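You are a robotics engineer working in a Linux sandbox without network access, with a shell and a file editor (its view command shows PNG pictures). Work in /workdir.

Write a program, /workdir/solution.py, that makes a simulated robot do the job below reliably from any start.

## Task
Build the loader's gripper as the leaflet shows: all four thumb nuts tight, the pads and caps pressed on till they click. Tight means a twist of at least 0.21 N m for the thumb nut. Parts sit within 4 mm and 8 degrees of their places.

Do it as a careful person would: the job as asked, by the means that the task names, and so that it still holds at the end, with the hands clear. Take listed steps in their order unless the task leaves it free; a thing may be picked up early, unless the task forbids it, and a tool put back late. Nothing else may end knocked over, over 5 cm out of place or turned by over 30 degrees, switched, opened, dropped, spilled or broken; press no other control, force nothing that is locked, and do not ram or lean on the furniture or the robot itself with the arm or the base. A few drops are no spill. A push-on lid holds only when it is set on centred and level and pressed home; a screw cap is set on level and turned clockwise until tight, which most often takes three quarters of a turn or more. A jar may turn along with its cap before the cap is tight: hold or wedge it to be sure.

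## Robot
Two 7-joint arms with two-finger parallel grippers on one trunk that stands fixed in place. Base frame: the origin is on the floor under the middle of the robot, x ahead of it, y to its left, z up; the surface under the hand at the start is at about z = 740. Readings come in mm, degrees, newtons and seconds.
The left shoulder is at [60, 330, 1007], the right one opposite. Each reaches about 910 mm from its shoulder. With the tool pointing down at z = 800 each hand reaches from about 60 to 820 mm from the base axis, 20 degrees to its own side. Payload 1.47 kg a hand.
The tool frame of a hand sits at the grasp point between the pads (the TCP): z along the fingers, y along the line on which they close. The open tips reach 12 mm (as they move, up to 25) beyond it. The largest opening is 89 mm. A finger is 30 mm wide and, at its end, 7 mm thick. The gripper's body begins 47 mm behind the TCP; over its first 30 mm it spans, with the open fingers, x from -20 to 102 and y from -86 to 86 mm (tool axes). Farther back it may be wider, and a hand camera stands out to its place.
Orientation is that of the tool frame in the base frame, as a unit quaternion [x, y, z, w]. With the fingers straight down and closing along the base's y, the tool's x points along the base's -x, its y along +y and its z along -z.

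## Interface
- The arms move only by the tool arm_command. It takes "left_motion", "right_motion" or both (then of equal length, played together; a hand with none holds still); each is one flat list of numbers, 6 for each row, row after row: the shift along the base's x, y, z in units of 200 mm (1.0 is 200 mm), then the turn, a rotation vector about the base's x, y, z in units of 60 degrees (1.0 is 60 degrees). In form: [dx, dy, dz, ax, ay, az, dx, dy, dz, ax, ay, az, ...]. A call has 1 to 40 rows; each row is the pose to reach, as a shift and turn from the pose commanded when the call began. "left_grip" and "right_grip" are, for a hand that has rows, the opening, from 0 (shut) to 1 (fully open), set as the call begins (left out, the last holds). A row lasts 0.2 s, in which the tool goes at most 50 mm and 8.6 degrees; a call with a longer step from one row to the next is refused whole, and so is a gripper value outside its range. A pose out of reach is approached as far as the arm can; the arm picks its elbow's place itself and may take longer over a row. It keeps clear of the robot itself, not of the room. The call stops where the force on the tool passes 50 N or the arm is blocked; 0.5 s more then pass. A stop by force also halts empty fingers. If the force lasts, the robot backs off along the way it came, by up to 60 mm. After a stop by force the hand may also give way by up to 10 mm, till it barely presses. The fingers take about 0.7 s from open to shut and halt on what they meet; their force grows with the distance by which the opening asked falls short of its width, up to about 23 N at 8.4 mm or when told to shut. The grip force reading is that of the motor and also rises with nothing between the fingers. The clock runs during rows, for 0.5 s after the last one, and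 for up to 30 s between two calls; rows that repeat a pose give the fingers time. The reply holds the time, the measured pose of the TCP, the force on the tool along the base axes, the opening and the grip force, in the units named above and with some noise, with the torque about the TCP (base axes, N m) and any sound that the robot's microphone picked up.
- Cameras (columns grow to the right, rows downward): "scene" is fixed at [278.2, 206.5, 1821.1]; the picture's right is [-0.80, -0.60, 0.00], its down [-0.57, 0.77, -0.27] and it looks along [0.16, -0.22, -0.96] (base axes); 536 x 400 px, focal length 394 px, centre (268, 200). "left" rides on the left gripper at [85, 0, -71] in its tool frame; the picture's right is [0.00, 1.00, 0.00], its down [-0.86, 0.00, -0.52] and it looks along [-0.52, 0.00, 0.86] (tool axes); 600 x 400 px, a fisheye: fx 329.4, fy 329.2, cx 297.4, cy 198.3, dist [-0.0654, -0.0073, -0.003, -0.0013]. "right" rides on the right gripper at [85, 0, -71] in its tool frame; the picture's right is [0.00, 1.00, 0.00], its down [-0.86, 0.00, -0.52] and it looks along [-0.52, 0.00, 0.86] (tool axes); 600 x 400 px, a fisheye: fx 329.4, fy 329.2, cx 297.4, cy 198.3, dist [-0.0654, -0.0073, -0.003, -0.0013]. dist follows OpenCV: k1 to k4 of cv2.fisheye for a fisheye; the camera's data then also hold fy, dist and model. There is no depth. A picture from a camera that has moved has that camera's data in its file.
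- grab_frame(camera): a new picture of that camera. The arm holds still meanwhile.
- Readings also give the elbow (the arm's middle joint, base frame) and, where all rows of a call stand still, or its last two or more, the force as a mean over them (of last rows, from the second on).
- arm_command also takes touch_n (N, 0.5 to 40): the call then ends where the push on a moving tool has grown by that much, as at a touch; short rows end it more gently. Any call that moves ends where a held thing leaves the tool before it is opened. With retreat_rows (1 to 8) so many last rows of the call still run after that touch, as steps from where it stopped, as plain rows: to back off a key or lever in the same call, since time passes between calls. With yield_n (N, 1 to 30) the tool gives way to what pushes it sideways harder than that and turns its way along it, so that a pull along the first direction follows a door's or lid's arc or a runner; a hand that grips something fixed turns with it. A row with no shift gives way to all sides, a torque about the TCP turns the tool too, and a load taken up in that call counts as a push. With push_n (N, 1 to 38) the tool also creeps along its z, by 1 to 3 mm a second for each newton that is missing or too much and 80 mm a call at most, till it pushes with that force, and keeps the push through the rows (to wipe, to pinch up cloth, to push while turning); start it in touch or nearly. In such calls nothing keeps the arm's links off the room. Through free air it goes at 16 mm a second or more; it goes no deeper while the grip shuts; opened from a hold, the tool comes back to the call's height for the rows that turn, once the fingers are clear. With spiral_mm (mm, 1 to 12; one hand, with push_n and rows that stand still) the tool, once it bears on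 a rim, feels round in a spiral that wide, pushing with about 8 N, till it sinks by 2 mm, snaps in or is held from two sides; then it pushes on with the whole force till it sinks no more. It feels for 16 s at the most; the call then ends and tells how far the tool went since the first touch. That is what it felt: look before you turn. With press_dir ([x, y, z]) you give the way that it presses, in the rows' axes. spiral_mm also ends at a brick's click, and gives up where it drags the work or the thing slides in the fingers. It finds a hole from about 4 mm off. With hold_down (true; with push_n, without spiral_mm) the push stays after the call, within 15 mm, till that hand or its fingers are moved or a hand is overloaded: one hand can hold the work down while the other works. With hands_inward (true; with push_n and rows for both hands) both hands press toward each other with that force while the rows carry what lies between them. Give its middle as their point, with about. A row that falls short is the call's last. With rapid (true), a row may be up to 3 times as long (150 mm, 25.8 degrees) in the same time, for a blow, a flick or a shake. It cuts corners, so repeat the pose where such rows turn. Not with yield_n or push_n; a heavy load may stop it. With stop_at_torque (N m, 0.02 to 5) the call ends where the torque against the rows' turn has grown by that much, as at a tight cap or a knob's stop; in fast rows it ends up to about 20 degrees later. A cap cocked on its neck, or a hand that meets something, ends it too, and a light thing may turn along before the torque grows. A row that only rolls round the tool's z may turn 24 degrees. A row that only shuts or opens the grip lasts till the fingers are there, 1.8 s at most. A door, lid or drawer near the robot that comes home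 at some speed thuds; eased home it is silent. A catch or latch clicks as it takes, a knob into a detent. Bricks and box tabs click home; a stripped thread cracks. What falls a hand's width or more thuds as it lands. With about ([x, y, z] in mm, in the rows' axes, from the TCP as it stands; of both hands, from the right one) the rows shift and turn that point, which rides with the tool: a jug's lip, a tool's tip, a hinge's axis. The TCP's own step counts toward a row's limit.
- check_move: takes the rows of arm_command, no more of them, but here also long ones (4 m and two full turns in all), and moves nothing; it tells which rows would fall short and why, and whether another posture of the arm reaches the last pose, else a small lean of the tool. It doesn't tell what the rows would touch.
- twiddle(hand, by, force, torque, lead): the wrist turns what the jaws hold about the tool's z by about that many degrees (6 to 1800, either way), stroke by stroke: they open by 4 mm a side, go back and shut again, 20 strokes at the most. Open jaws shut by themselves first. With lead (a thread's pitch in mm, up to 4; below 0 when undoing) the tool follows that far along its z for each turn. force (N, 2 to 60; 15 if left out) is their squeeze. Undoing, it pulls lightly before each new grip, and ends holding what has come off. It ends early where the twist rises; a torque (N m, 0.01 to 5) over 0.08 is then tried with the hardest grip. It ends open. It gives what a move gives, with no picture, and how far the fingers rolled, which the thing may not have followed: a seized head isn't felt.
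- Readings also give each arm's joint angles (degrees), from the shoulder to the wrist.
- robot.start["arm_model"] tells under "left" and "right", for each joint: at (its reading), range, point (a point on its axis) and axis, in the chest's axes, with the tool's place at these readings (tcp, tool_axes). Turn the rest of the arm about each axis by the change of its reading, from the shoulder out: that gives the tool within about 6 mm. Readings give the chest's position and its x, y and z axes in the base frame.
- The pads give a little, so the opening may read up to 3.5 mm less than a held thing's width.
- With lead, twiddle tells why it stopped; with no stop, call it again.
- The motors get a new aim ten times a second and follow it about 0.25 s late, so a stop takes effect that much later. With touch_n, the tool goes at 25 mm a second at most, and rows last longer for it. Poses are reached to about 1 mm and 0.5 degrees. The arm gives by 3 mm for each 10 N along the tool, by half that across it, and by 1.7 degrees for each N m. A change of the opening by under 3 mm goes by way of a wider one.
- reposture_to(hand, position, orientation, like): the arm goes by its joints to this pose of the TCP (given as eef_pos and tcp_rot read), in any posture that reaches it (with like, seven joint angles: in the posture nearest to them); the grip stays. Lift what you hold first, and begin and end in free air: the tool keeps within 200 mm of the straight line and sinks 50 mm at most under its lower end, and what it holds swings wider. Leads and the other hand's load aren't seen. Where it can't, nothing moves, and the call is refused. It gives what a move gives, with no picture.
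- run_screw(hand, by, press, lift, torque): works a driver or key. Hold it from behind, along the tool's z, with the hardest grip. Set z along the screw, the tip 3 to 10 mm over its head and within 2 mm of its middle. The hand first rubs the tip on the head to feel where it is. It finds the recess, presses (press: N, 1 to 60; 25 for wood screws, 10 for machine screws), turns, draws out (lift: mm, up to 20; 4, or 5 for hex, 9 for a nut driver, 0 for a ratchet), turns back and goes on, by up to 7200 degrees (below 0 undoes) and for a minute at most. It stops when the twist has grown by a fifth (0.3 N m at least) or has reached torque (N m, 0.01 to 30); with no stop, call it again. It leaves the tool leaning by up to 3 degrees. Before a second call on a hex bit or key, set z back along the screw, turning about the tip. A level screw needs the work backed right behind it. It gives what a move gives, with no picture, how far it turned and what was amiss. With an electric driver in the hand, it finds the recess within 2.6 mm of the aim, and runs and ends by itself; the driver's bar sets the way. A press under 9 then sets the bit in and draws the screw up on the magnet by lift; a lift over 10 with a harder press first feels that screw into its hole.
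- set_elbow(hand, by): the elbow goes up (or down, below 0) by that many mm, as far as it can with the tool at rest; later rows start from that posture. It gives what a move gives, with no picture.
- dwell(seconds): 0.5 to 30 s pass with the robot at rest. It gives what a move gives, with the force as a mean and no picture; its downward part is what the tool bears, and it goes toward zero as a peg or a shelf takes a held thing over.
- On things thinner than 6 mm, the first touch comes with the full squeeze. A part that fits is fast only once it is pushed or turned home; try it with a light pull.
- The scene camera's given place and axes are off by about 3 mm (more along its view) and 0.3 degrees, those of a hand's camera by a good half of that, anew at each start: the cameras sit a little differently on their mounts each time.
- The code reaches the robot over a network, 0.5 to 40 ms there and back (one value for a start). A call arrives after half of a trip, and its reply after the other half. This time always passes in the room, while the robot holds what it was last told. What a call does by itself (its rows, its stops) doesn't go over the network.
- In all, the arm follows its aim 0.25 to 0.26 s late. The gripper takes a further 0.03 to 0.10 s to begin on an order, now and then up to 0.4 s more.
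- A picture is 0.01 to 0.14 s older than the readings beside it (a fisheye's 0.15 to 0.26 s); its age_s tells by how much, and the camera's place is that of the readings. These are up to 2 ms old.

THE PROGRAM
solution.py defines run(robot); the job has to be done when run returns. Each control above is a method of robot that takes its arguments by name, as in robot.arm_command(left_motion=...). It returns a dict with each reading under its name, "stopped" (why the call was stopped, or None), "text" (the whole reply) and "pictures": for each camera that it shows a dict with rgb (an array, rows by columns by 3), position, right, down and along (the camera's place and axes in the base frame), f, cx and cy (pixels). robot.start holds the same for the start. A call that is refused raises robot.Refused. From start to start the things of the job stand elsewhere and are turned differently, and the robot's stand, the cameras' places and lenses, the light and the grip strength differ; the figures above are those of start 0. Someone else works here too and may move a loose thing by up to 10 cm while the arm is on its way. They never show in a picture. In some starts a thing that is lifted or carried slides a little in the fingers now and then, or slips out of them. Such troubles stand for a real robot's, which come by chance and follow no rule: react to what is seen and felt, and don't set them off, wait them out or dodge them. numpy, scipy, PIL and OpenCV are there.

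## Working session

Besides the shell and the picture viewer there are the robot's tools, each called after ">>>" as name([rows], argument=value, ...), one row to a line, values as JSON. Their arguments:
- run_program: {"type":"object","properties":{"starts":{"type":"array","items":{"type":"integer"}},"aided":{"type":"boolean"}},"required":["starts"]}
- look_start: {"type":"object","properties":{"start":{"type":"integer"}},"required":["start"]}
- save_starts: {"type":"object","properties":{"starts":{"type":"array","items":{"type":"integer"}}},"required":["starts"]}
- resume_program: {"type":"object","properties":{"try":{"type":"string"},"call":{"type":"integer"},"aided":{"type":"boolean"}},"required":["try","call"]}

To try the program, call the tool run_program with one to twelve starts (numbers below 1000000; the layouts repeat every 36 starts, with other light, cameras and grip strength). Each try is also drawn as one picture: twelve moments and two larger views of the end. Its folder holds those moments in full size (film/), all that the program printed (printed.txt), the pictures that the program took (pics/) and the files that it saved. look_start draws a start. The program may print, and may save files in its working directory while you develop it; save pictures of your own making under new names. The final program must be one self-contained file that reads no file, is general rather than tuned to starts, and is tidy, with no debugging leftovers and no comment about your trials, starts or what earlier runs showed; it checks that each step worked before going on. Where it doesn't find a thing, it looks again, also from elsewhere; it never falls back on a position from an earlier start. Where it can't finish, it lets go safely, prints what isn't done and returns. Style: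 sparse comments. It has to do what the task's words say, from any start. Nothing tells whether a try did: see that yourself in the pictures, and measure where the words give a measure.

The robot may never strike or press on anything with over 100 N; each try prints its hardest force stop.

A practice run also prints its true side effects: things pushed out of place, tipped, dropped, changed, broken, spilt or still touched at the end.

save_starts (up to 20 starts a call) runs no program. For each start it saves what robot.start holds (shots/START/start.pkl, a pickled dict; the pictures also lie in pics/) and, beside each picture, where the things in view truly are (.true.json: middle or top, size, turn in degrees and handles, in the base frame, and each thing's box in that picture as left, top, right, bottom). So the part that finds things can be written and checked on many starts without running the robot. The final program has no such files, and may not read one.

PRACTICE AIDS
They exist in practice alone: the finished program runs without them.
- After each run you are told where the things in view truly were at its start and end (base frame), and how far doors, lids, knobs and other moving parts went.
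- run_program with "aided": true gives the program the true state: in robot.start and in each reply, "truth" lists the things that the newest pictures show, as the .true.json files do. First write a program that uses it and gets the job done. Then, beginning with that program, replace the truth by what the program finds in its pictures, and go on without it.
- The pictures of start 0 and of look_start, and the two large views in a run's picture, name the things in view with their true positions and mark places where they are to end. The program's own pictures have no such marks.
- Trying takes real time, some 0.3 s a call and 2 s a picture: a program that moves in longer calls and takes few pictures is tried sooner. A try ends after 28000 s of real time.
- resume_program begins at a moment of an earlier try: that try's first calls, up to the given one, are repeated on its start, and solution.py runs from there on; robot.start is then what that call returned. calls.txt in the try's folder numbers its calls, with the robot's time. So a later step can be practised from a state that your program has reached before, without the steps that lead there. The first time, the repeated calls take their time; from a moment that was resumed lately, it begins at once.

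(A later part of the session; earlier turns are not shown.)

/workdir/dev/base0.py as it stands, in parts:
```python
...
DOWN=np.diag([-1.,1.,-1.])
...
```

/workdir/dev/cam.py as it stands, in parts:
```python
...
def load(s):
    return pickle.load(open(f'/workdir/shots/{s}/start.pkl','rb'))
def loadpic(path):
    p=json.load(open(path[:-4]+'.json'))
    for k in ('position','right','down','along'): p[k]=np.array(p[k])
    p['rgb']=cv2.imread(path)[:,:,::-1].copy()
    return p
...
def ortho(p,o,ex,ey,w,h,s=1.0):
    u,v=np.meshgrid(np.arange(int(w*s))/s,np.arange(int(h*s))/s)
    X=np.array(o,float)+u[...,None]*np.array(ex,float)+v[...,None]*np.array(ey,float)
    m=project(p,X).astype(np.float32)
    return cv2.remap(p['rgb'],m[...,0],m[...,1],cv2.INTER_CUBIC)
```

>>> run_program(starts=[0])

```text
start 0: the program ran to its end; ended at 31 s after 31 calls; force stops 0; side effects: pressed on lathe with the arm or base; picture: runs/003_start0/film.png
truly, at the start (base frame, mm): air cylinder middle [676.0, 316.0, 761.0], turned 20.0 degrees; slide rail middle [727.0, 183.0, 745.0], turned -86.0 degrees; flanged bush middle [355.0, 386.0, 751.0], turned -68.0 degrees; finger lever middle [388.0, 117.0, 755.0], turned -109.0 degrees; toggle link middle [466.0, -237.0, 746.0], turned -158.0 degrees; spacer sleeve middle [689.0, -217.0, 749.0], turned -100.0 degrees; flanged bush middle [457.0, 325.0, 751.0], turned -179.0 degrees; finger lever middle [379.0, -149.0, 755.0], turned -79.0 degrees; toggle link middle [445.0, -378.0, 746.0], turned 162.0 degrees; spacer sleeve middle [479.0, -305.0, 749.0], turned 91.0 degrees; cover plate middle [586.0, -367.0, 745.0], turned 11.0 degrees; jaw pad middle [716.0, -72.0, 751.0], turned -23.0 degrees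; port cap middle [461.0, -23.0, 753.0], turned 164.0 degrees; jaw pad middle [690.0, -134.0, 751.0], turned -22.0 degrees; port cap middle [516.0, 241.0, 753.0], turned -154.0 degrees; thumb nut middle [708.0, -350.0, 758.0], turned -156.0 degrees
truly, at the end (base frame, mm): air cylinder middle [676.0, 316.0, 761.0], turned 20.0 degrees; slide rail middle [727.0, 183.0, 745.0], turned -86.0 degrees; flanged bush middle [355.0, 386.0, 751.0], turned -68.0 degrees; finger lever middle [388.0, 117.0, 755.0], turned -109.0 degrees; toggle link middle [466.0, -237.0, 746.0], turned -158.0 degrees; spacer sleeve middle [689.0, -217.0, 749.0], turned -100.0 degrees; finger lever middle [379.0, -149.0, 755.0], turned -79.0 degrees; toggle link middle [445.0, -378.0, 746.0], turned 162.0 degrees; spacer sleeve middle [479.0, -305.0, 749.0], turned 91.0 degrees; cover plate middle [586.0, -367.0, 745.0], turned 11.0 degrees; jaw pad middle [716.0, -72.0, 751.0], turned -23.0 degrees; port cap middle [461.0, -23.0, 753.0], turned 164.0 degrees; jaw pad middle [690.0, -134.0, 751.0], turned -22.0 degrees; port cap middle [516.0, 241.0, 753.0], turned -154.0 degrees; thumb nut middle [708.0, -350.0, 758.0], turned -156.0 degrees; thumb nut middle [695.0, -282.0, 758.0], turned -113.0 degrees
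9]
right_elbow: [59.6, -488.1, 1260.1]
left joints allow a turn about the tool's z of: [20.0, -340.0]
chest position: [0.0, -0.0, 1007.1]
chest axes: [[1.0, 0.0, 0.0], [0.0, 1.0, 0.0], [0.0, 0.0, 1.0]] dict_keys(['stopped', 'text', 't', 'left_eef_pos', 'left_tcp_rot', 'left_contact_force', 'left_torque', 'left_gripper_width', 'left_grasp_force', 'left_joint angles', 'left_elbow', 'left hand out of reach, approached as far as the arm can', 'right_eef_pos', 'right_tcp_rot', 'right_contact_force', 'right_torque', 'right_gripper_width', 'right_grasp_force', 'right_joint angles', 'right_elbow', "left joints allow a turn about the tool's z of", 'chest position', 'chest axes', 'pictures']) dict_keys([])
go left [868.8  94.4 920.2] err [-33.5  -0.5  72.7] None [20.4, 64.9, -2.8, 23.5, -9.5, 63.9, -155.5]
go left [823.3  92.3 844.9] err [-0.6  1.9  3.2] None [20.3, 57.9, -2.3, 59.7, -15.6, 35.0, -146.9]
go left [828.4 -14.5 844.9] err [-3.6 34.4 -4.7] None [25.6, 75.8, -2.3, 27.6, -14.7, 51.1, -145.1]
go left [873.8 -12.4 920.2] err [-48.1  32.3 -76.1] None [25.6, 76.9, -2.3, 25.1, -14.4, 52.3, -145.6]
go left [919.3 -10.3 995.4] err [ -93.6   30.2 -151.4] None [25.6, 77.9, -2.3, 23.1, -14.2, 53.3, -145.8]
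go left [ 650  100 1050] err [-0.5  2.1 -0.2] None [20.0, 10.7, 5.0, 100.6, -21.2, 43.3, -140.3]
go left [ 400  350 1050] err [ 2.4 -2.5  2.3] None [17.2, -28.0, -16.0, 128.3, -7.4, 78.7, -175.7]
go right [ 650 -200 1050] err [-0.5  3.8  1.7] None [123.7, -15.0, -103.7, 108.0, -31.6, 42.3, -148.3]
go right [ 924.4 -117.2  995.4] err [-84.4 -27.7  18. ] None [176.0, -66.8, -108.5, 36.1, -76.1, 71.9, -150.9]
go right [ 878.9 -119.3  920.2] err [-32.4 -20.9  71.5] None [175.9, -74.9, -88.8, 35.2, -97.0, 76.5, -150.5]
go right [ 833.4 -121.4  844.9] err [-0.5  0.7  0.3] None [165.8, -84.4, -95.8, 56.1, -102.5, 65.3, -136.4]
go right [ 838.4 -228.3  844.9] err [-0.9 -0.2 -1.2] None [151.6, -85.3, -93.8, 64.7, -101.8, 63.7, -142.1]
go right [ 883.9 -226.2  920.2] err [-1.4 -4.4  0.9] None [174.0, -81.6, -89.8, 26.0, -95.7, 69.1, -161.2]
go right [ 929.4 -224.1  995.4] err [-47.   -2.6 -72.3] None [174.2, -81.5, -89.9, 26.1, -95.8, 69.0, -161.0]
go right [ 650 -200 1050] err [-1.7  0.2  3.7] None [126.0, -64.6, -71.6, 104.1, -84.6, 81.9, -126.2]
go right [ 400 -350 1050] err [145.5 106.6  -1.8] stopped in row 5 (right hand): the arm was blocked (upper arm on something outside); the commanded pose is now the measured one [113.2, -65.7, -61.7, 114.3, -70.1, 93.0, -126.5]
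```

```bash
cd /workdir; ls runs/003_start0 runs/003_start0/pics; head -c 2500 runs/003_start0/printed.txt; cat runs/003_start0/calls.txt | head -5
```

```text
runs/003_start0:
calls.txt
film
film.png
pics
printed.txt
solution.py

runs/003_start0/pics:
000_left.json
000_left.png
000_right.json
000_right.png
000_scene.json
000_scene.png
003_left.json
003_left.png
006_left.json
006_left.png
008_left.json
008_left.png
010_left.json
010_left.png
012_left.json
012_left.png
015_left.json
015_left.png
021_right.json
021_right.png
023_right.json
023_right.png
025_right.json
025_right.png
028_right.json
028_right.png
030_right.json
030_right.png
032_right.json
032_right.png
036_scene.json
036_scene.png
[-0.8540595 -0.040014   0.5175545]
[[-0.86506401 -0.04710645  0.49944494]
 [-0.04079538  0.99888987  0.02355323]
 [-0.5         0.         -0.8660254 ]]
go left [ 650  100 1050] err [ 1.1  0.  -0.9] None [28.6, 11.3, -4.3, 99.9, -18.4, 43.2, -142.1]
go left [914.3  96.6 995.4] err [-86.3  -3.5  18. ] None [20.6, 62.1, -2.4, 25.0, -10.0, 65.3, -155.4]
t: 4.4
left_eef_pos: [828.0, 93.1, 1013.4]
left_tcp_rot: [-0.022, 0.966, 0.007, 0.259]
left_contact_force: [-0.2, -0.2, -0.3]
left_torque: [-0.04, -0.03, -0.03]
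left_gripper_width: 88.8
left_grasp_force: 0.0
left_joint angles: [20.6, 62.1, -2.4, 25.0, -10.0, 65.3, -155.4]
left_elbow: [326.2, 231.7, 1100.4]
left hand out of reach, approached as far as the arm can: row 5 (row 5: the arm is stretched; short by 42.0 mm and 0.0 degrees)
right_eef_pos: [397.2, -237.5, 1074.3]
right_tcp_rot: [0.0, 1.0, 0.0, 0.0]
right_contact_force: [-0.9, 0.0, -0.4]
right_torque: [0.01, 0.02, 0.01]
right_gripper_width: 88.4
right_grasp_force: 0.1
right_joint angles: [76.4, -39.0, -43.0, 122.0, -25.4, 88.7, -138.9]
right_elbow: [59.6, -488.1, 1260.1]
left joints allow a turn about the tool's z of: [20.0, -340.0]
chest position: [0.0, -0.0, 1007.1]
chest axes: [[1.0, 0.0, 0.0], [0.0, 1.0, 0.0], [0.0, 0.0, 1.0]] dict_keys(['stopped', 'text', 't', 'left_eef_pos', 'left_tcp_rot', 'left_contact_force', 'left_torque', 'left_gripper_width', 'left_grasp_force', 'left_joint angles', 'left_elbow', 'left hand out of reach, approached as far as the arm can', 'right_eef_pos', 'right_tcp_rot', 'right_contact_force', 'right_torque', 'right_gripper_width', 'right_grasp_force', 'right_joint angles', 'right_elbow', "left joints allow a turn about the tool's z of", 'chest position', 'chest axes', 'pictures']) dict_keys([])
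go left [868.8  94.4 920.2] err [-33.5  -0.5  72.7] None [20.4, 64.9, -2.8, 23.5, -9.5, 63.9, -155.5]
go left [823.3  92.3 844.9] err [-0.6  1.9  3.2] None [20.3, 57.9, -2.3, 59.7, -15.6, 35.0, -146.9]
go left [828.4 -14.5 844.9] err [-3.6 34.4 -4.7] None [25.6, 75.8, -2.3, 27.6, -14.7, 51.1, -145.1]
go left [873.8 -12.4 920.2] err [-48.1  32.3 -76.1] None [25.6, 76.9, -2.3, 25.1, -14.4, 52.3, -145.6]
go left [919.3 -10.3 995.4] err [ -93.6   30.2 -151.4] None [25.6, 77.9, -2.3, 23.1, -14.2, 53.3, -145.8]
go left [ 650  100 1050] err [-0.5  2.1 -0.2] None [20.0, 10.7, 5.0, 100.6, -21.2, 43.3, -140.3]
go left [ 400  350 1050] err [ 2.4 -2.5  2.3] None [17.2, -28.0, -16.0, 128.3, -7.4, 78.7, -175.7]
go right [ 650 -200 1050] err [-0.5 1 2.6 s arm_command
2 4.4 s arm_command
3 4.5 s grab_frame
4 6.2 s arm_command
5 6.2 s grab_frame
```

View /workdir/runs/003_start0/film.png

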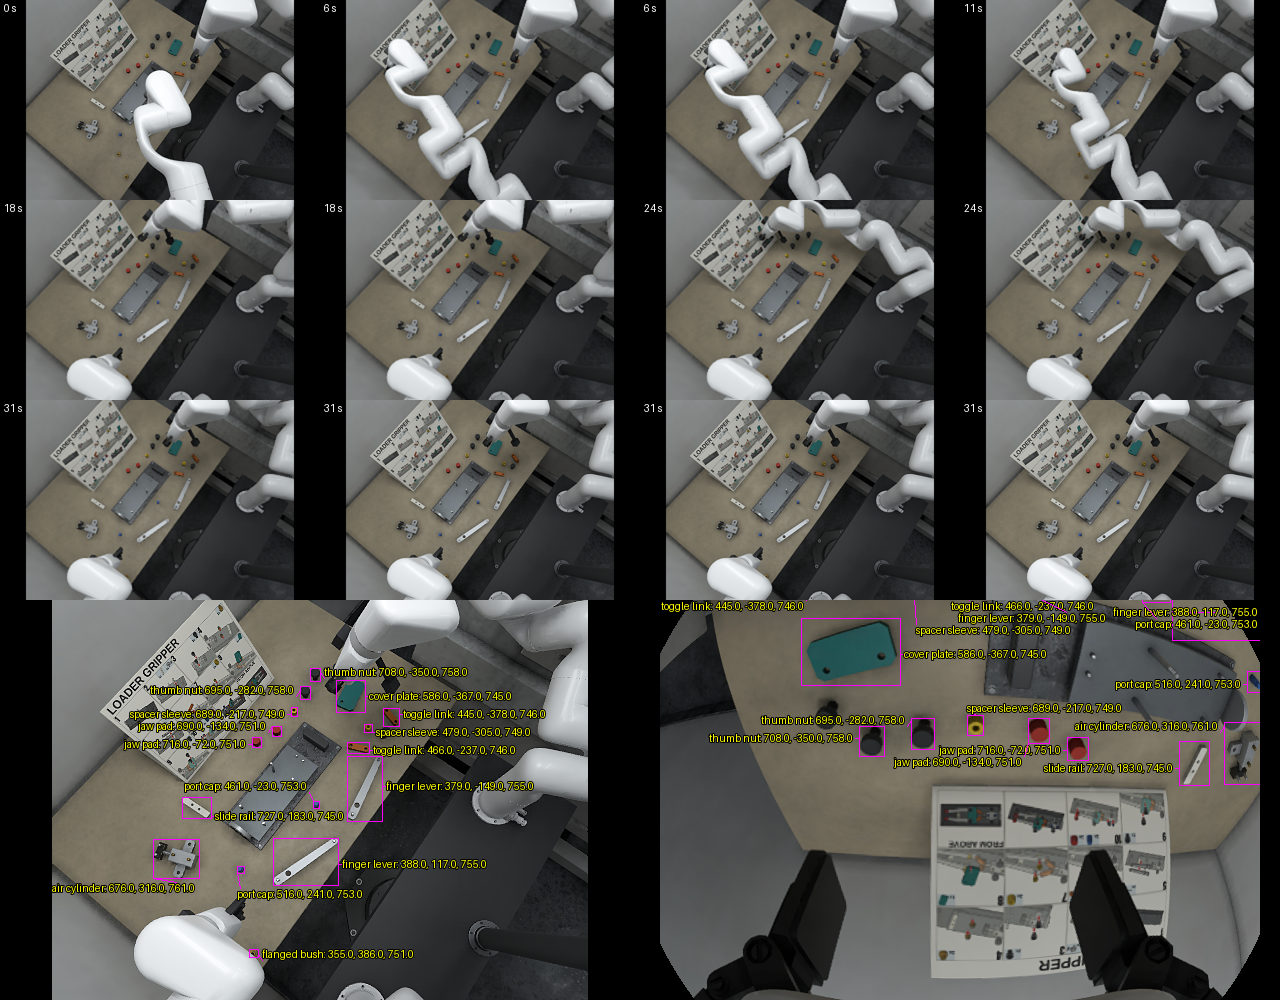

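```bash
cd /workdir; python3 -c "
import cv2,numpy as np,glob
for h in ('left','right'):
    fs=sorted(glob.glob(f'runs/003_start0/pics/*_{h}.png'))[1:]
    ims=[cv2.resize(cv2.imread(f)[::-1,::-1],None,fx=1.5,fy=1.5,interpolation=cv2.INTER_CUBIC) for f in fs]
    cv2.imwrite(f'v/{h}.png',np.vstack([np.hstack(ims[r*2:r*2+2]) for r in range(3)]))
"
```

```text
(no output)
```

View /workdir/v/left.png

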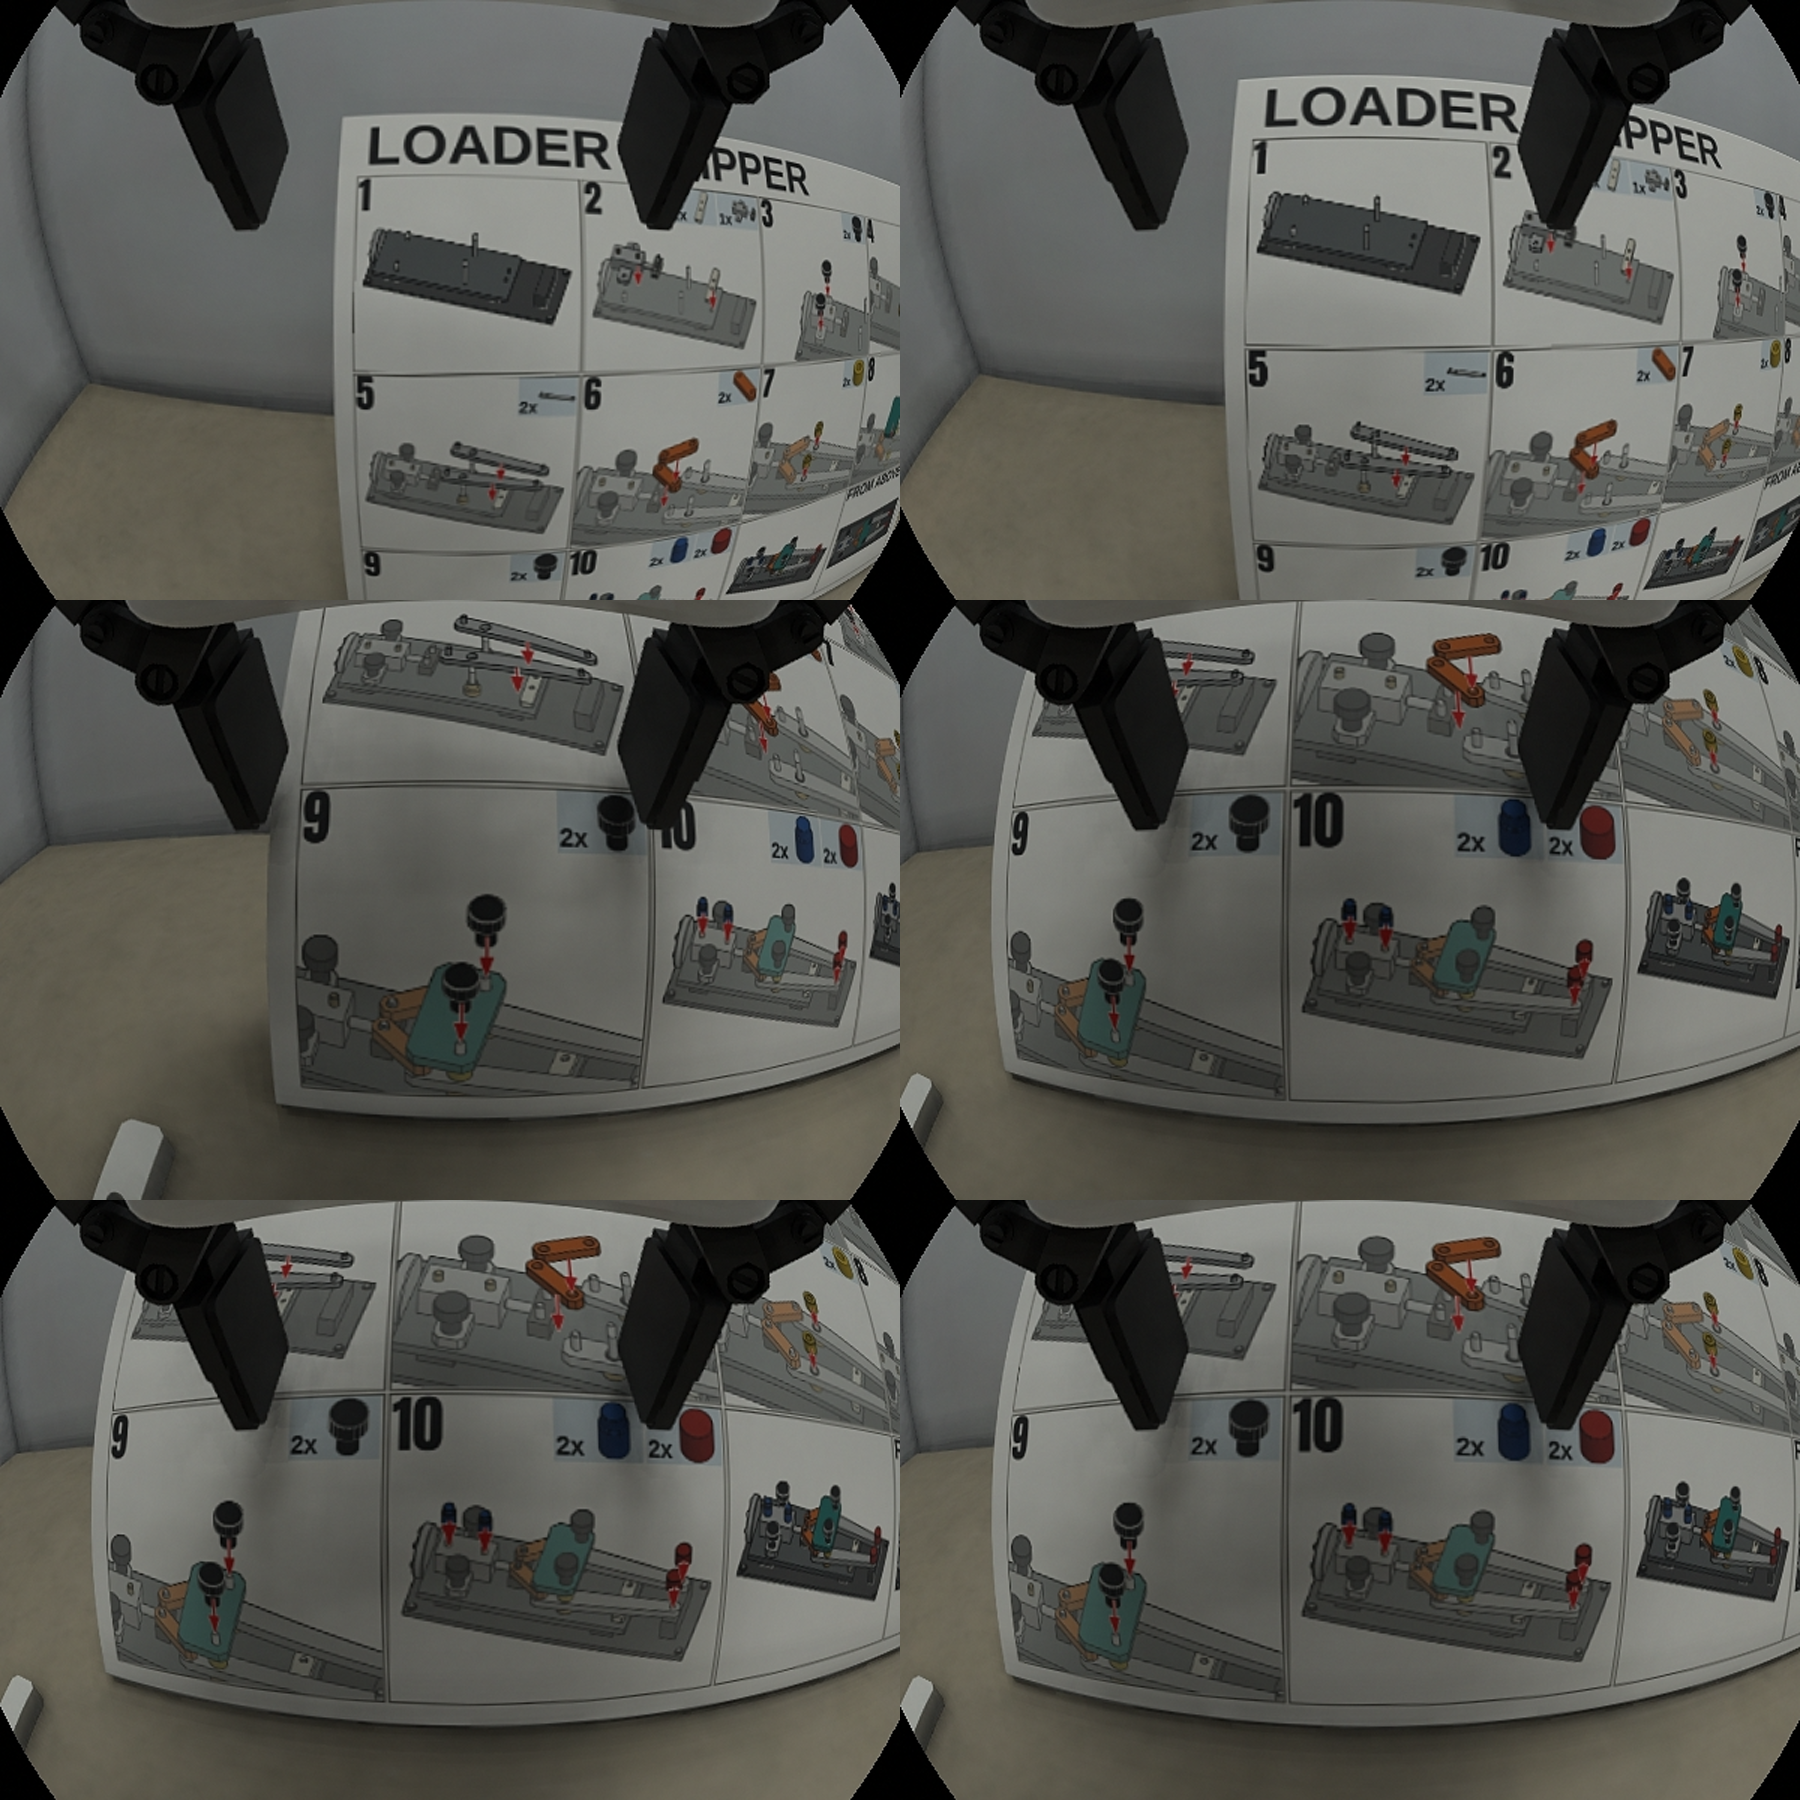

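View /workdir/v/right.png

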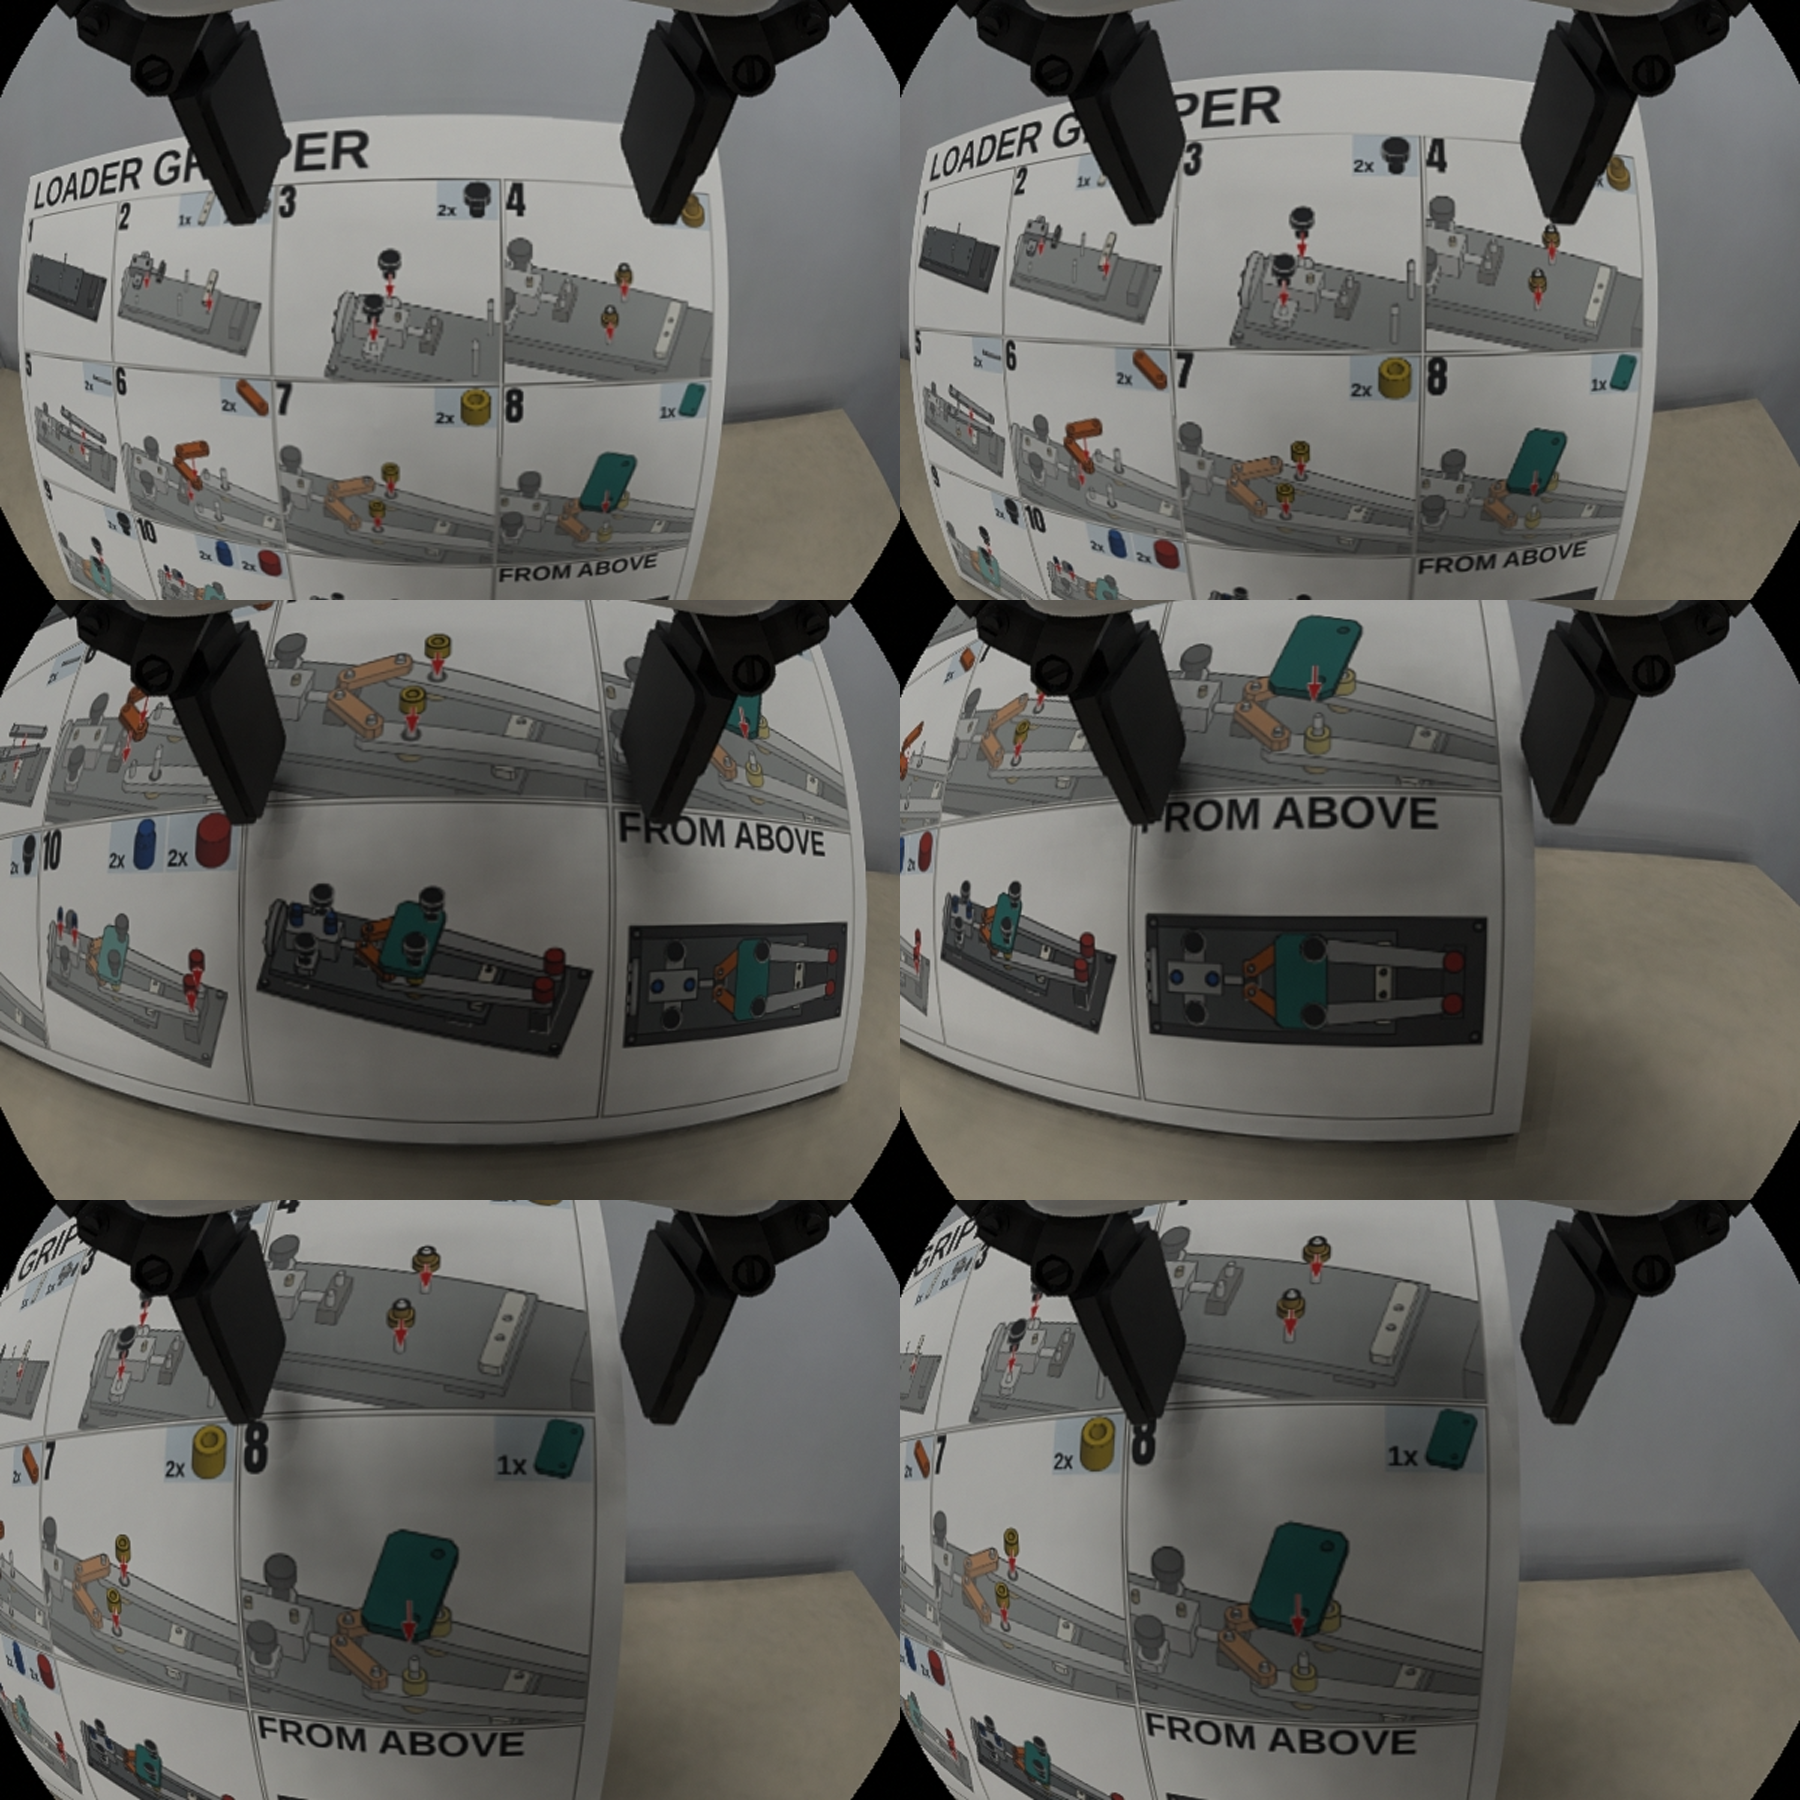

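```bash
cd /workdir/dev; python3 -c "
from cam import *
import glob
a=np.array([802.6,145.4,740]); e=np.array([0.0468,-0.9989,0]); u=np.array([0.517,0.024,0.855])
fs=sorted(glob.glob('../runs/003_start0/pics/*_right.png'))[1:]
i1=ortho(loadpic(fs[3]),a+e*312+u*72,e,-u,115,56,10)
i2=ortho(loadpic(fs[2]),a+e*208+u*72,e,-u,115,56,10)
im=np.vstack([i1,i2]).astype(float); im=np.clip((im/140)**0.7*255,0,255).astype(np.uint8)
cv2.imwrite('../v/a.png',im[:,:,::-1])
import collections
D=collections.defaultdict(list)
for s in range(20):
    seen={}
    for f in glob.glob(f'../shots/{s}/pics/*.true.json'):
        for t in json.load(open(f))['things']: seen[(t['name'],tuple(t['centre']))]=t
    for k,t in seen.items(): D[k[0]].append([*t['centre'],t['yaw'],t['tilt'],t['foot_top_z'][0],*t['size']])
    d=load(s); print(s,d['left_eef_pos'],d['right_eef_pos'],d['left_tcp_rot'],d['pictures']['scene']['position'],d['pictures']['scene']['f'],d['pictures']['left']['f'],d['pictures']['left']['cx'],d['chest position'],d['right_elbow'])
for k,v in D.items(): v=np.array(v); print(k,len(v),v.min(0),v.max(0))
"
```

```text
0 [386.5, 63.3, 1081.6] [397.2, -237.5, 1074.3] [0.0, 1.0, -0.001, 0.001] [ 278.2  206.5 1821.1] 394.0 329.4 297.4 [0.0, -0.0, 1007.1] [60.4, -487.6, 1259.8]
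1 [373.8, 116.7, 1097.5] [406.4, -221.4, 1055.6] [0.0, 1.0, 0.0, 0.0] [ 153.7   20.9 2241.2] 549.5 329.4 297.4 [0.0, 0.0, 1006.9] [68.3, -476.8, 1266.8]
2 [358.9, 157.0, 1107.0] [355.3, -164.5, 1101.0] [0.0, 1.0, 0.0, 0.0] [ 368.8  109.5 1896.1] 468.0 329.4 297.4 [0.1, 0.0, 1007.1] [33.4, -436.2, 1283.1]
3 [451.3, 102.2, 1032.2] [328.6, -213.2, 1127.4] [0.0, 1.0, 0.0, 0.0] [ 243.5  169.4 1939.2] 529.8 329.4 297.4 [0.0, -0.2, 1007.1] [-19.9, -432.6, 1274.0]
4 [391.1, 247.6, 1111.4] [378.1, -101.8, 1103.0] [0.0, 1.0, 0.0, 0.0] [  52.3 -231.3 2186.1] 549.5 329.4 297.4 [-0.0, -0.1, 1007.2] [46.1, -359.7, 1302.8]
5 [431.3, 168.1, 1071.6] [271.1, -534.3, 1123.6] [0.0, 1.0, 0.0, 0.0] [ 264.2 -132.7 1917.5] 484.6 329.4 297.4 [0.2, -0.1, 1007.0] [-32.3, -249.0, 1279.8]
6 [376.0, 109.2, 1109.6] [431.5, -282.1, 1028.1] [0.0, 1.0, 0.0, 0.0] [ 380.1 -112.4 1939.4] 498.5 329.4 297.4 [0.0, -0.0, 1007.1] [20.3, -393.9, 1293.6]
7 [428.0, 176.5, 1079.4] [361.2, -150.8, 1126.6] [0.0, 1.0, 0.0, 0.0] [ 275.   -83.4 1882.4] 498.9 329.4 297.4 [0.1, 0.1, 1006.9] [41.2, -418.7, 1293.0]
8 [414.1, 206.5, 1054.4] [373.4, -118.5, 1114.0] [0.0, 1.0, 0.0, 0.0] [  64.2  -20.4 1820.6] 458.9 329.4 297.4 [-0.0, -0.0, 1007.0] [43.0, -379.8, 1297.2]
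9 [357.2, 159.9, 1103.7] [373.4, -118.0, 1112.8] [0.0, 1.0, 0.0, 0.0] [ 362.1  238.2 1831. ] 449.5 329.4 297.4 [0.1, 0.2, 1007.0] [44.0, -378.5, 1300.1]
10 [358.4, 157.8, 1088.5] [401.1, -231.0, 1063.5] [0.0, 1.0, 0.0, 0.0] [ 223.2 -484.6 2204.2] 505.4 329.4 297.4 [-0.0, 0.0, 1007.0] [61.3, -481.5, 1264.6]
11 [428.4, 174.8, 1048.2] [406.2, -222.0, 1089.4] [0.0, 1.0, 0.0, 0.0] [ 286.7   65.8 1908.6] 409.1 329.4 297.4 [-0.1, -0.1, 1006.9] [67.5, -473.4, 1270.5]
12 [426.1, 180.1, 1068.4] [430.4, -170.1, 1041.4] [0.0, 1.0, 0.0, 0.0] [ 260.9  -20.6 1897.9] 436.2 329.4 297.4 [-0.0, 0.1, 1006.9] [84.3, -425.8, 1289.7]
13 [454.6, 86.3, 1043.9] [467.1, -417.3, 1076.0] [0.0, 1.0, 0.0, 0.0] [ 206.1 -116.7 1914.3] 454.2 329.4 297.4 [-0.1, -0.1, 1007.0] [70.6, -264.6, 1297.6]
14 [445.6, 125.1, 1052.5] [361.0, -289.9, 1120.8] [0.0, 1.0, 0.0, 0.0] [ 396.5  -38.6 1893.9] 441.8 329.4 297.4 [0.1, 0.1, 1006.9] [-10.9, -461.4, 1264.3]
15 [437.0, 152.6, 1043.6] [422.6, -188.9, 1034.4] [0.0, 1.0, 0.0, 0.0] [ 167.4 -175.5 1898. ] 474.0 329.4 297.4 [-0.0, 0.1, 1007.0] [82.4, -445.8, 1280.2]
16 [351.5, 172.6, 1103.9] [413.7, -207.5, 1064.6] [0.0, 1.0, 0.0, 0.0] [ 221.4 -108.8 1857.5] 456.0 329.4 297.4 [-0.0, 0.1, 1007.0] [44.6, -423.5, 1288.9]
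17 [447.1, 119.4, 1045.4] [388.0, -252.1, 1076.2] [0.0, 1.0, 0.0, 0.0] [ -32.   -10.3 1494.1] 226.4 329.4 297.4 [0.1, 0.1, 1007.2] [45.9, -497.5, 1252.4]
18 [429.0, 173.4, 1069.4] [406.5, -221.4, 1101.2] [0.0, 1.0, 0.0, 0.0] [ 208.6  189.  1875.5] 547.2 329.4 297.4 [0.0, 0.1, 1007.0] [67.6, -469.5, 1268.8]
19 [457.8, 295.2, 1053.7] [361.2, -150.9, 1126.7] [0.0, 1.0, 0.0, 0.0] [ 280.5  -44.2 1900.9] 481.9 329.4 297.4 [-0.0, 0.1, 1007.1] [41.3, -418.8, 1291.1]
air cylinder 20 [ 345.  194.  761. -138.    0.  740.  110.  104.   42.] [805. 443. 761. 123.   0. 740. 110. 104.  42.]
slide rail 20 [ 278. -177.  745. -172.    0.  740.   18.   90.   10.] [727. 521. 745. 177.   0. 740.  18.  90.  10.]
flanged bush 40 [ 350.  -51.  751. -179.    0.  740.   22.   22.   22.] [828. 447. 751. 180.   0. 740.  22.  22.  22.]
finger lever 40 [ 258. -366.  755. -146.    0.  740.  205.   24.   30.] [645. 226. 755. 175.   0. 740. 205.  24.  30.]
toggle link 40 [ 314. -465.  746. -177.    0.  740.   62.   18.   12.] [787. 254. 746. 167.   0. 740.  62.  18.  12.]
spacer sleeve 40 [ 228. -537.  749. -168.    0.  740.   20.   20.   18.] [855.  27. 749. 176.   0. 740.  20.  20.  18.]
cover plate 20 [ 427. -510.  745. -179.    0.  740.   56.  104.   10.] [886. -31. 745. 165.   0. 740.  56. 104.  10.]
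jaw pad 40 [ 291. -530.  751. -177.    0.  740.   24.   24.   22.] [775. 100. 751. 180.   0. 740.  24.  24.  22.]
port cap 40 [ 298. -123.  753. -175.    0.  740.   16.   16.   26.] [773. 448. 753. 171.   0. 740.  16.  16.  26.]
thumb nut 20 [ 274. -518.  758. -174.    0.  740.   28.   28.   36.] [ 836. -146.  758.  172.    0.  740.   28.   28.   36.]
```

View /workdir/v/a.png

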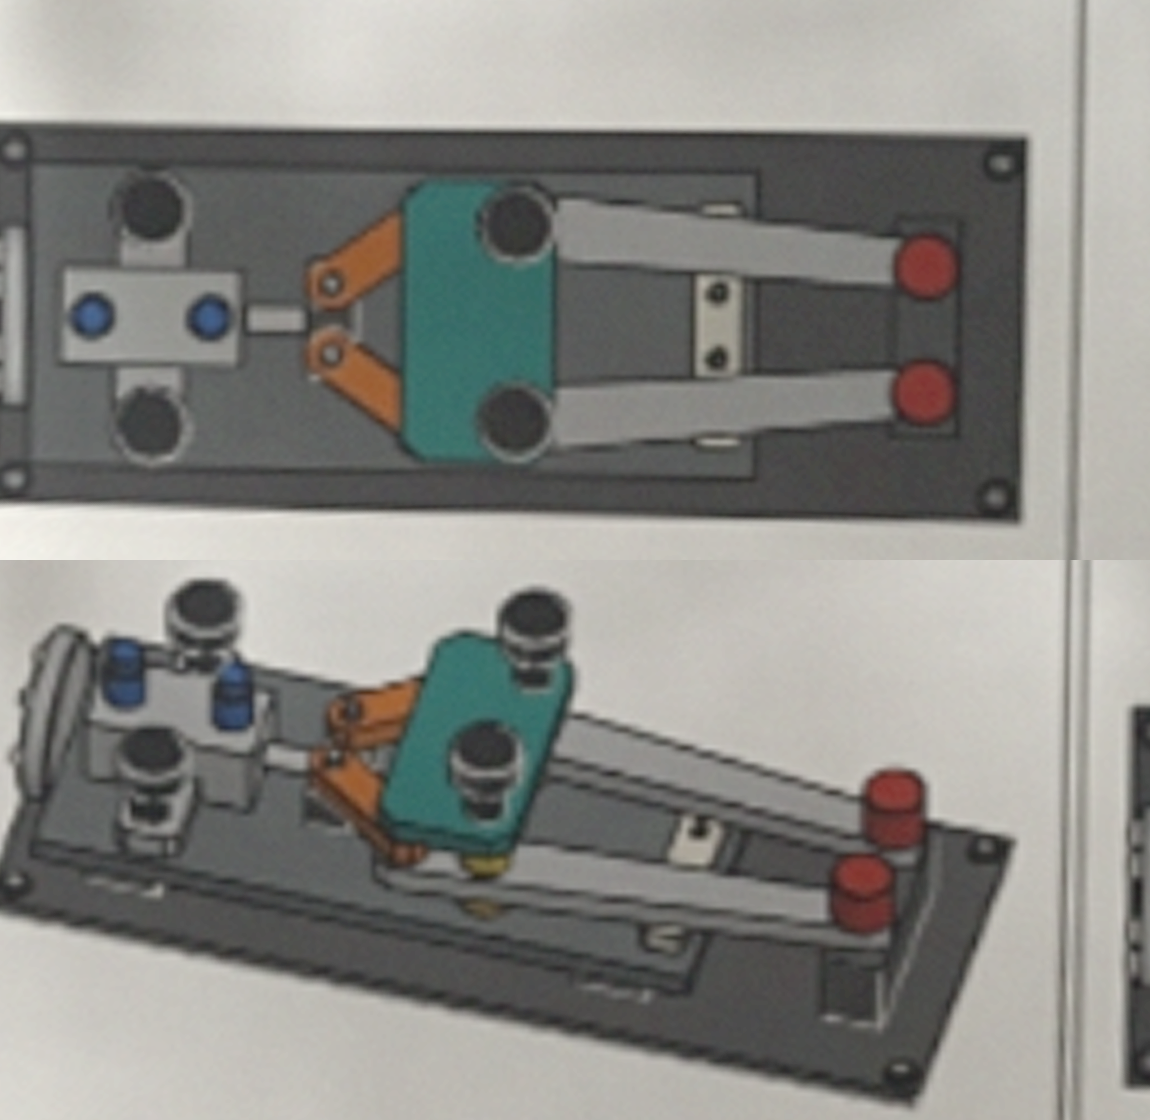

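```bash
cd /workdir/dev; cat > kin.py <<'E'
class Arm:
    def __init__(s,start,h):
        m=start['arm_model'][h]
        s.h=h; s.sign=-1 if h=='left' else 1
        s.at=np.array(m['at']); s.range=np.array(m['range'])
        s.point=np.array(m['point'])+np.array(start['chest position'])
        s.axis=np.array(m['axis']); s.axis/=np.linalg.norm(s.axis,axis=1,keepdims=True)
        s.tcp=np.array(m['tcp'])+np.array(start['chest position'])
        s.R0=Rot.from_quat(start[h+'_tcp_rot']).as_matrix()
    def fk(s,q):
        R=np.eye(3); t=np.zeros(3); P=[];A=[]
        for i in range(7):
            P.append(R@s.point[i]+t); A.append(R@s.axis[i])
            Q=cv2.Rodrigues(s.axis[i]*np.radians(q[i]-s.at[i]))[0]
            t=t+R@(s.point[i]-Q@s.point[i]); R=R@Q
        return R@s.tcp+t,R@s.R0,np.array(P),np.array(A)
    def ik(s,p,R):
        d=np.array(p)-s.point[0]; j1=s.sign*np.degrees(np.arctan2(d[1],d[0]))
        yaw=np.degrees(np.arctan2(-R[1,0],-R[0,0]))
        q=np.array([j1,10,0,70,0,60,(j1-s.sign*yaw)%360-180.]); free=[0,1,3,4,5,6]
        for _ in range(60):
            t,Q,P,A=s.fk(q)
            e=np.r_[p-t,300*cv2.Rodrigues(R@Q.T)[0].ravel()]
            if np.linalg.norm(e)<0.05: q[6]=(q[6]+180)%360-180; return q
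            J=np.hstack([np.cross(A,t-P),300*A]).T[:,free]
            q[free]+=np.clip(np.degrees(np.linalg.solve(J.T@J+25*np.eye(6),J.T@e)),-15,15)
        return None
E
cat > t.py <<'E'
from cam import *
exec(open('base0.py').read()); exec(open('kin.py').read())
d=load(0)
for h in ('left','right'):
    a=Arm(d,h)
    for z in (765,820,880,950,1050):
        for r in range(600,900,5):
            q=a.ik(a.point[0]*[1,1,0]+[r,0,z],DOWN)
            if q is None: break
            ql=q
        print(h,z,r-5,np.round(ql))
    for p in ([300,0,765],[250,-500*a.sign,765],[250,-330*a.sign,765],[580,0,800],[300,-330*a.sign,1050]): print(p,np.round(a.ik(np.array(p),DOWN)))
for s in range(20):
    seen={}
    for f in glob.glob(f'../shots/{s}/pics/*.true.json'):
        for t in json.load(open(f))['things']: seen[(t['name'],tuple(t['centre']))]=t
    o=[]
    for k in seen:
        c=np.array(k[1][:2]); l=np.linalg.norm(c-[60,330]); r=np.linalg.norm(c-[60,-330])
        if min(l,r)>690: o.append((k[0],k[1][:2],int(min(l,r))))
    print(s,o)
E
sed -i '1a import glob' t.py; python3 t.py; cd ..; python3 -c "
import cv2,numpy as np
ims=[cv2.imread(f'shots/{i}/pics/000_scene.png') for i in range(12,20)];ims.append(ims[0]*0)
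cv2.imwrite('v/sheet.png',np.vstack([np.hstack(ims[r*3:r*3+3]) for r in range(3)]))
"
```

```text
left 765 720 [ -0.  72.   0.  37.  -0.  71. 180.]
left 820 720 [ -0.  70.   0.  32.  -0.  79. 180.]
left 880 710 [ -0.  63.   0.  35.  -0.  83. 180.]
left 950 695 [ -0.  59.   0.  30.  -0.  91. 180.]
left 1050 655 [ -0.  49.   0.  30.  -0. 101. 180.]
[300, 0, 765] [  54.   12.    0.  142.    0.   27. -126.]
[250, 500, 765] [-42. -13.   0. 172.  -0.  21. 138.]
[250, 330, 765] [ -0. -31.   0. 185.  -0.  26. 180.]
[580, 0, 800] [  32.   39.    0.   90.    0.   51. -148.]
[300, 330, 1050] [  0. -48.   0. 142.  -0.  86. 180.]
right 765 720 [   0.   72.    0.   37.   -0.   71. -180.]
right 820 720 [   0.   69.    0.   32.   -0.   78. -180.]
right 880 710 [   0.   62.    0.   35.   -0.   82. -180.]
right 950 695 [   0.   59.    0.   31.   -0.   91. -180.]
right 1050 655 [   0.   49.    0.   31.   -0.  100. -180.]
[300, 0, 765] [  54.   12.    0.  142.   -0.   26. -126.]
[250, -500, 765] [-42. -13.   0. 172.   0.  21. 138.]
[250, -330, 765] [  -0.  -31.    0.  185.   -0.   26. -180.]
[580, 0, 800] [  32.   39.    0.   90.   -0.   51. -148.]
[300, -330, 1050] [   0.  -48.    0.  142.   -0.   86. -180.]
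0 [('jaw pad', (716.0, -72.0), 704)]
1 [('jaw pad', (733.0, -106.0), 709), ('thumb nut', (748.0, -485.0), 705)]
2 [('toggle link', (760.0, -70.0), 746), ('port cap', (773.0, 51.0), 765)]
3 []
4 []
5 [('spacer sleeve', (855.0, -422.0), 800), ('cover plate', (801.0, -265.0), 743)]
6 [('cover plate', (817.0, -404.0), 760), ('jaw pad', (775.0, -33.0), 774), ('port cap', (767.0, 147.0), 730), ('jaw pad', (767.0, -248.0), 711), ('thumb nut', (836.0, -210.0), 785)]
7 [('toggle link', (681.0, 17.0), 695)]
8 []
9 [('air cylinder', (805.0, 194.0), 757), ('toggle link', (748.0, 52.0), 742), ('port cap', (760.0, 320.0), 700)]
10 []
11 [('spacer sleeve', (807.0, -333.0), 747), ('jaw pad', (707.0, 4.0), 724)]
12 []
13 []
14 [('spacer sleeve', (780.0, -218.0), 728), ('flanged bush', (796.0, 211.0), 745), ('cover plate', (801.0, -31.0), 799), ('jaw pad', (765.0, -287.0), 706)]
15 [('cover plate', (756.0, -363.0), 696)]
16 []
17 []
18 [('flanged bush', (765.0, 221.0), 713), ('flanged bush', (828.0, 32.0), 823), ('toggle link', (787.0, -169.0), 744), ('cover plate', (808.0, -362.0), 748)]
19 [('toggle link', (730.0, 140.0), 696), ('spacer sleeve', (766.0, -222.0), 714), ('cover plate', (886.0, -288.0), 827), ('jaw pad', (707.0, 44.0), 707)]
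```

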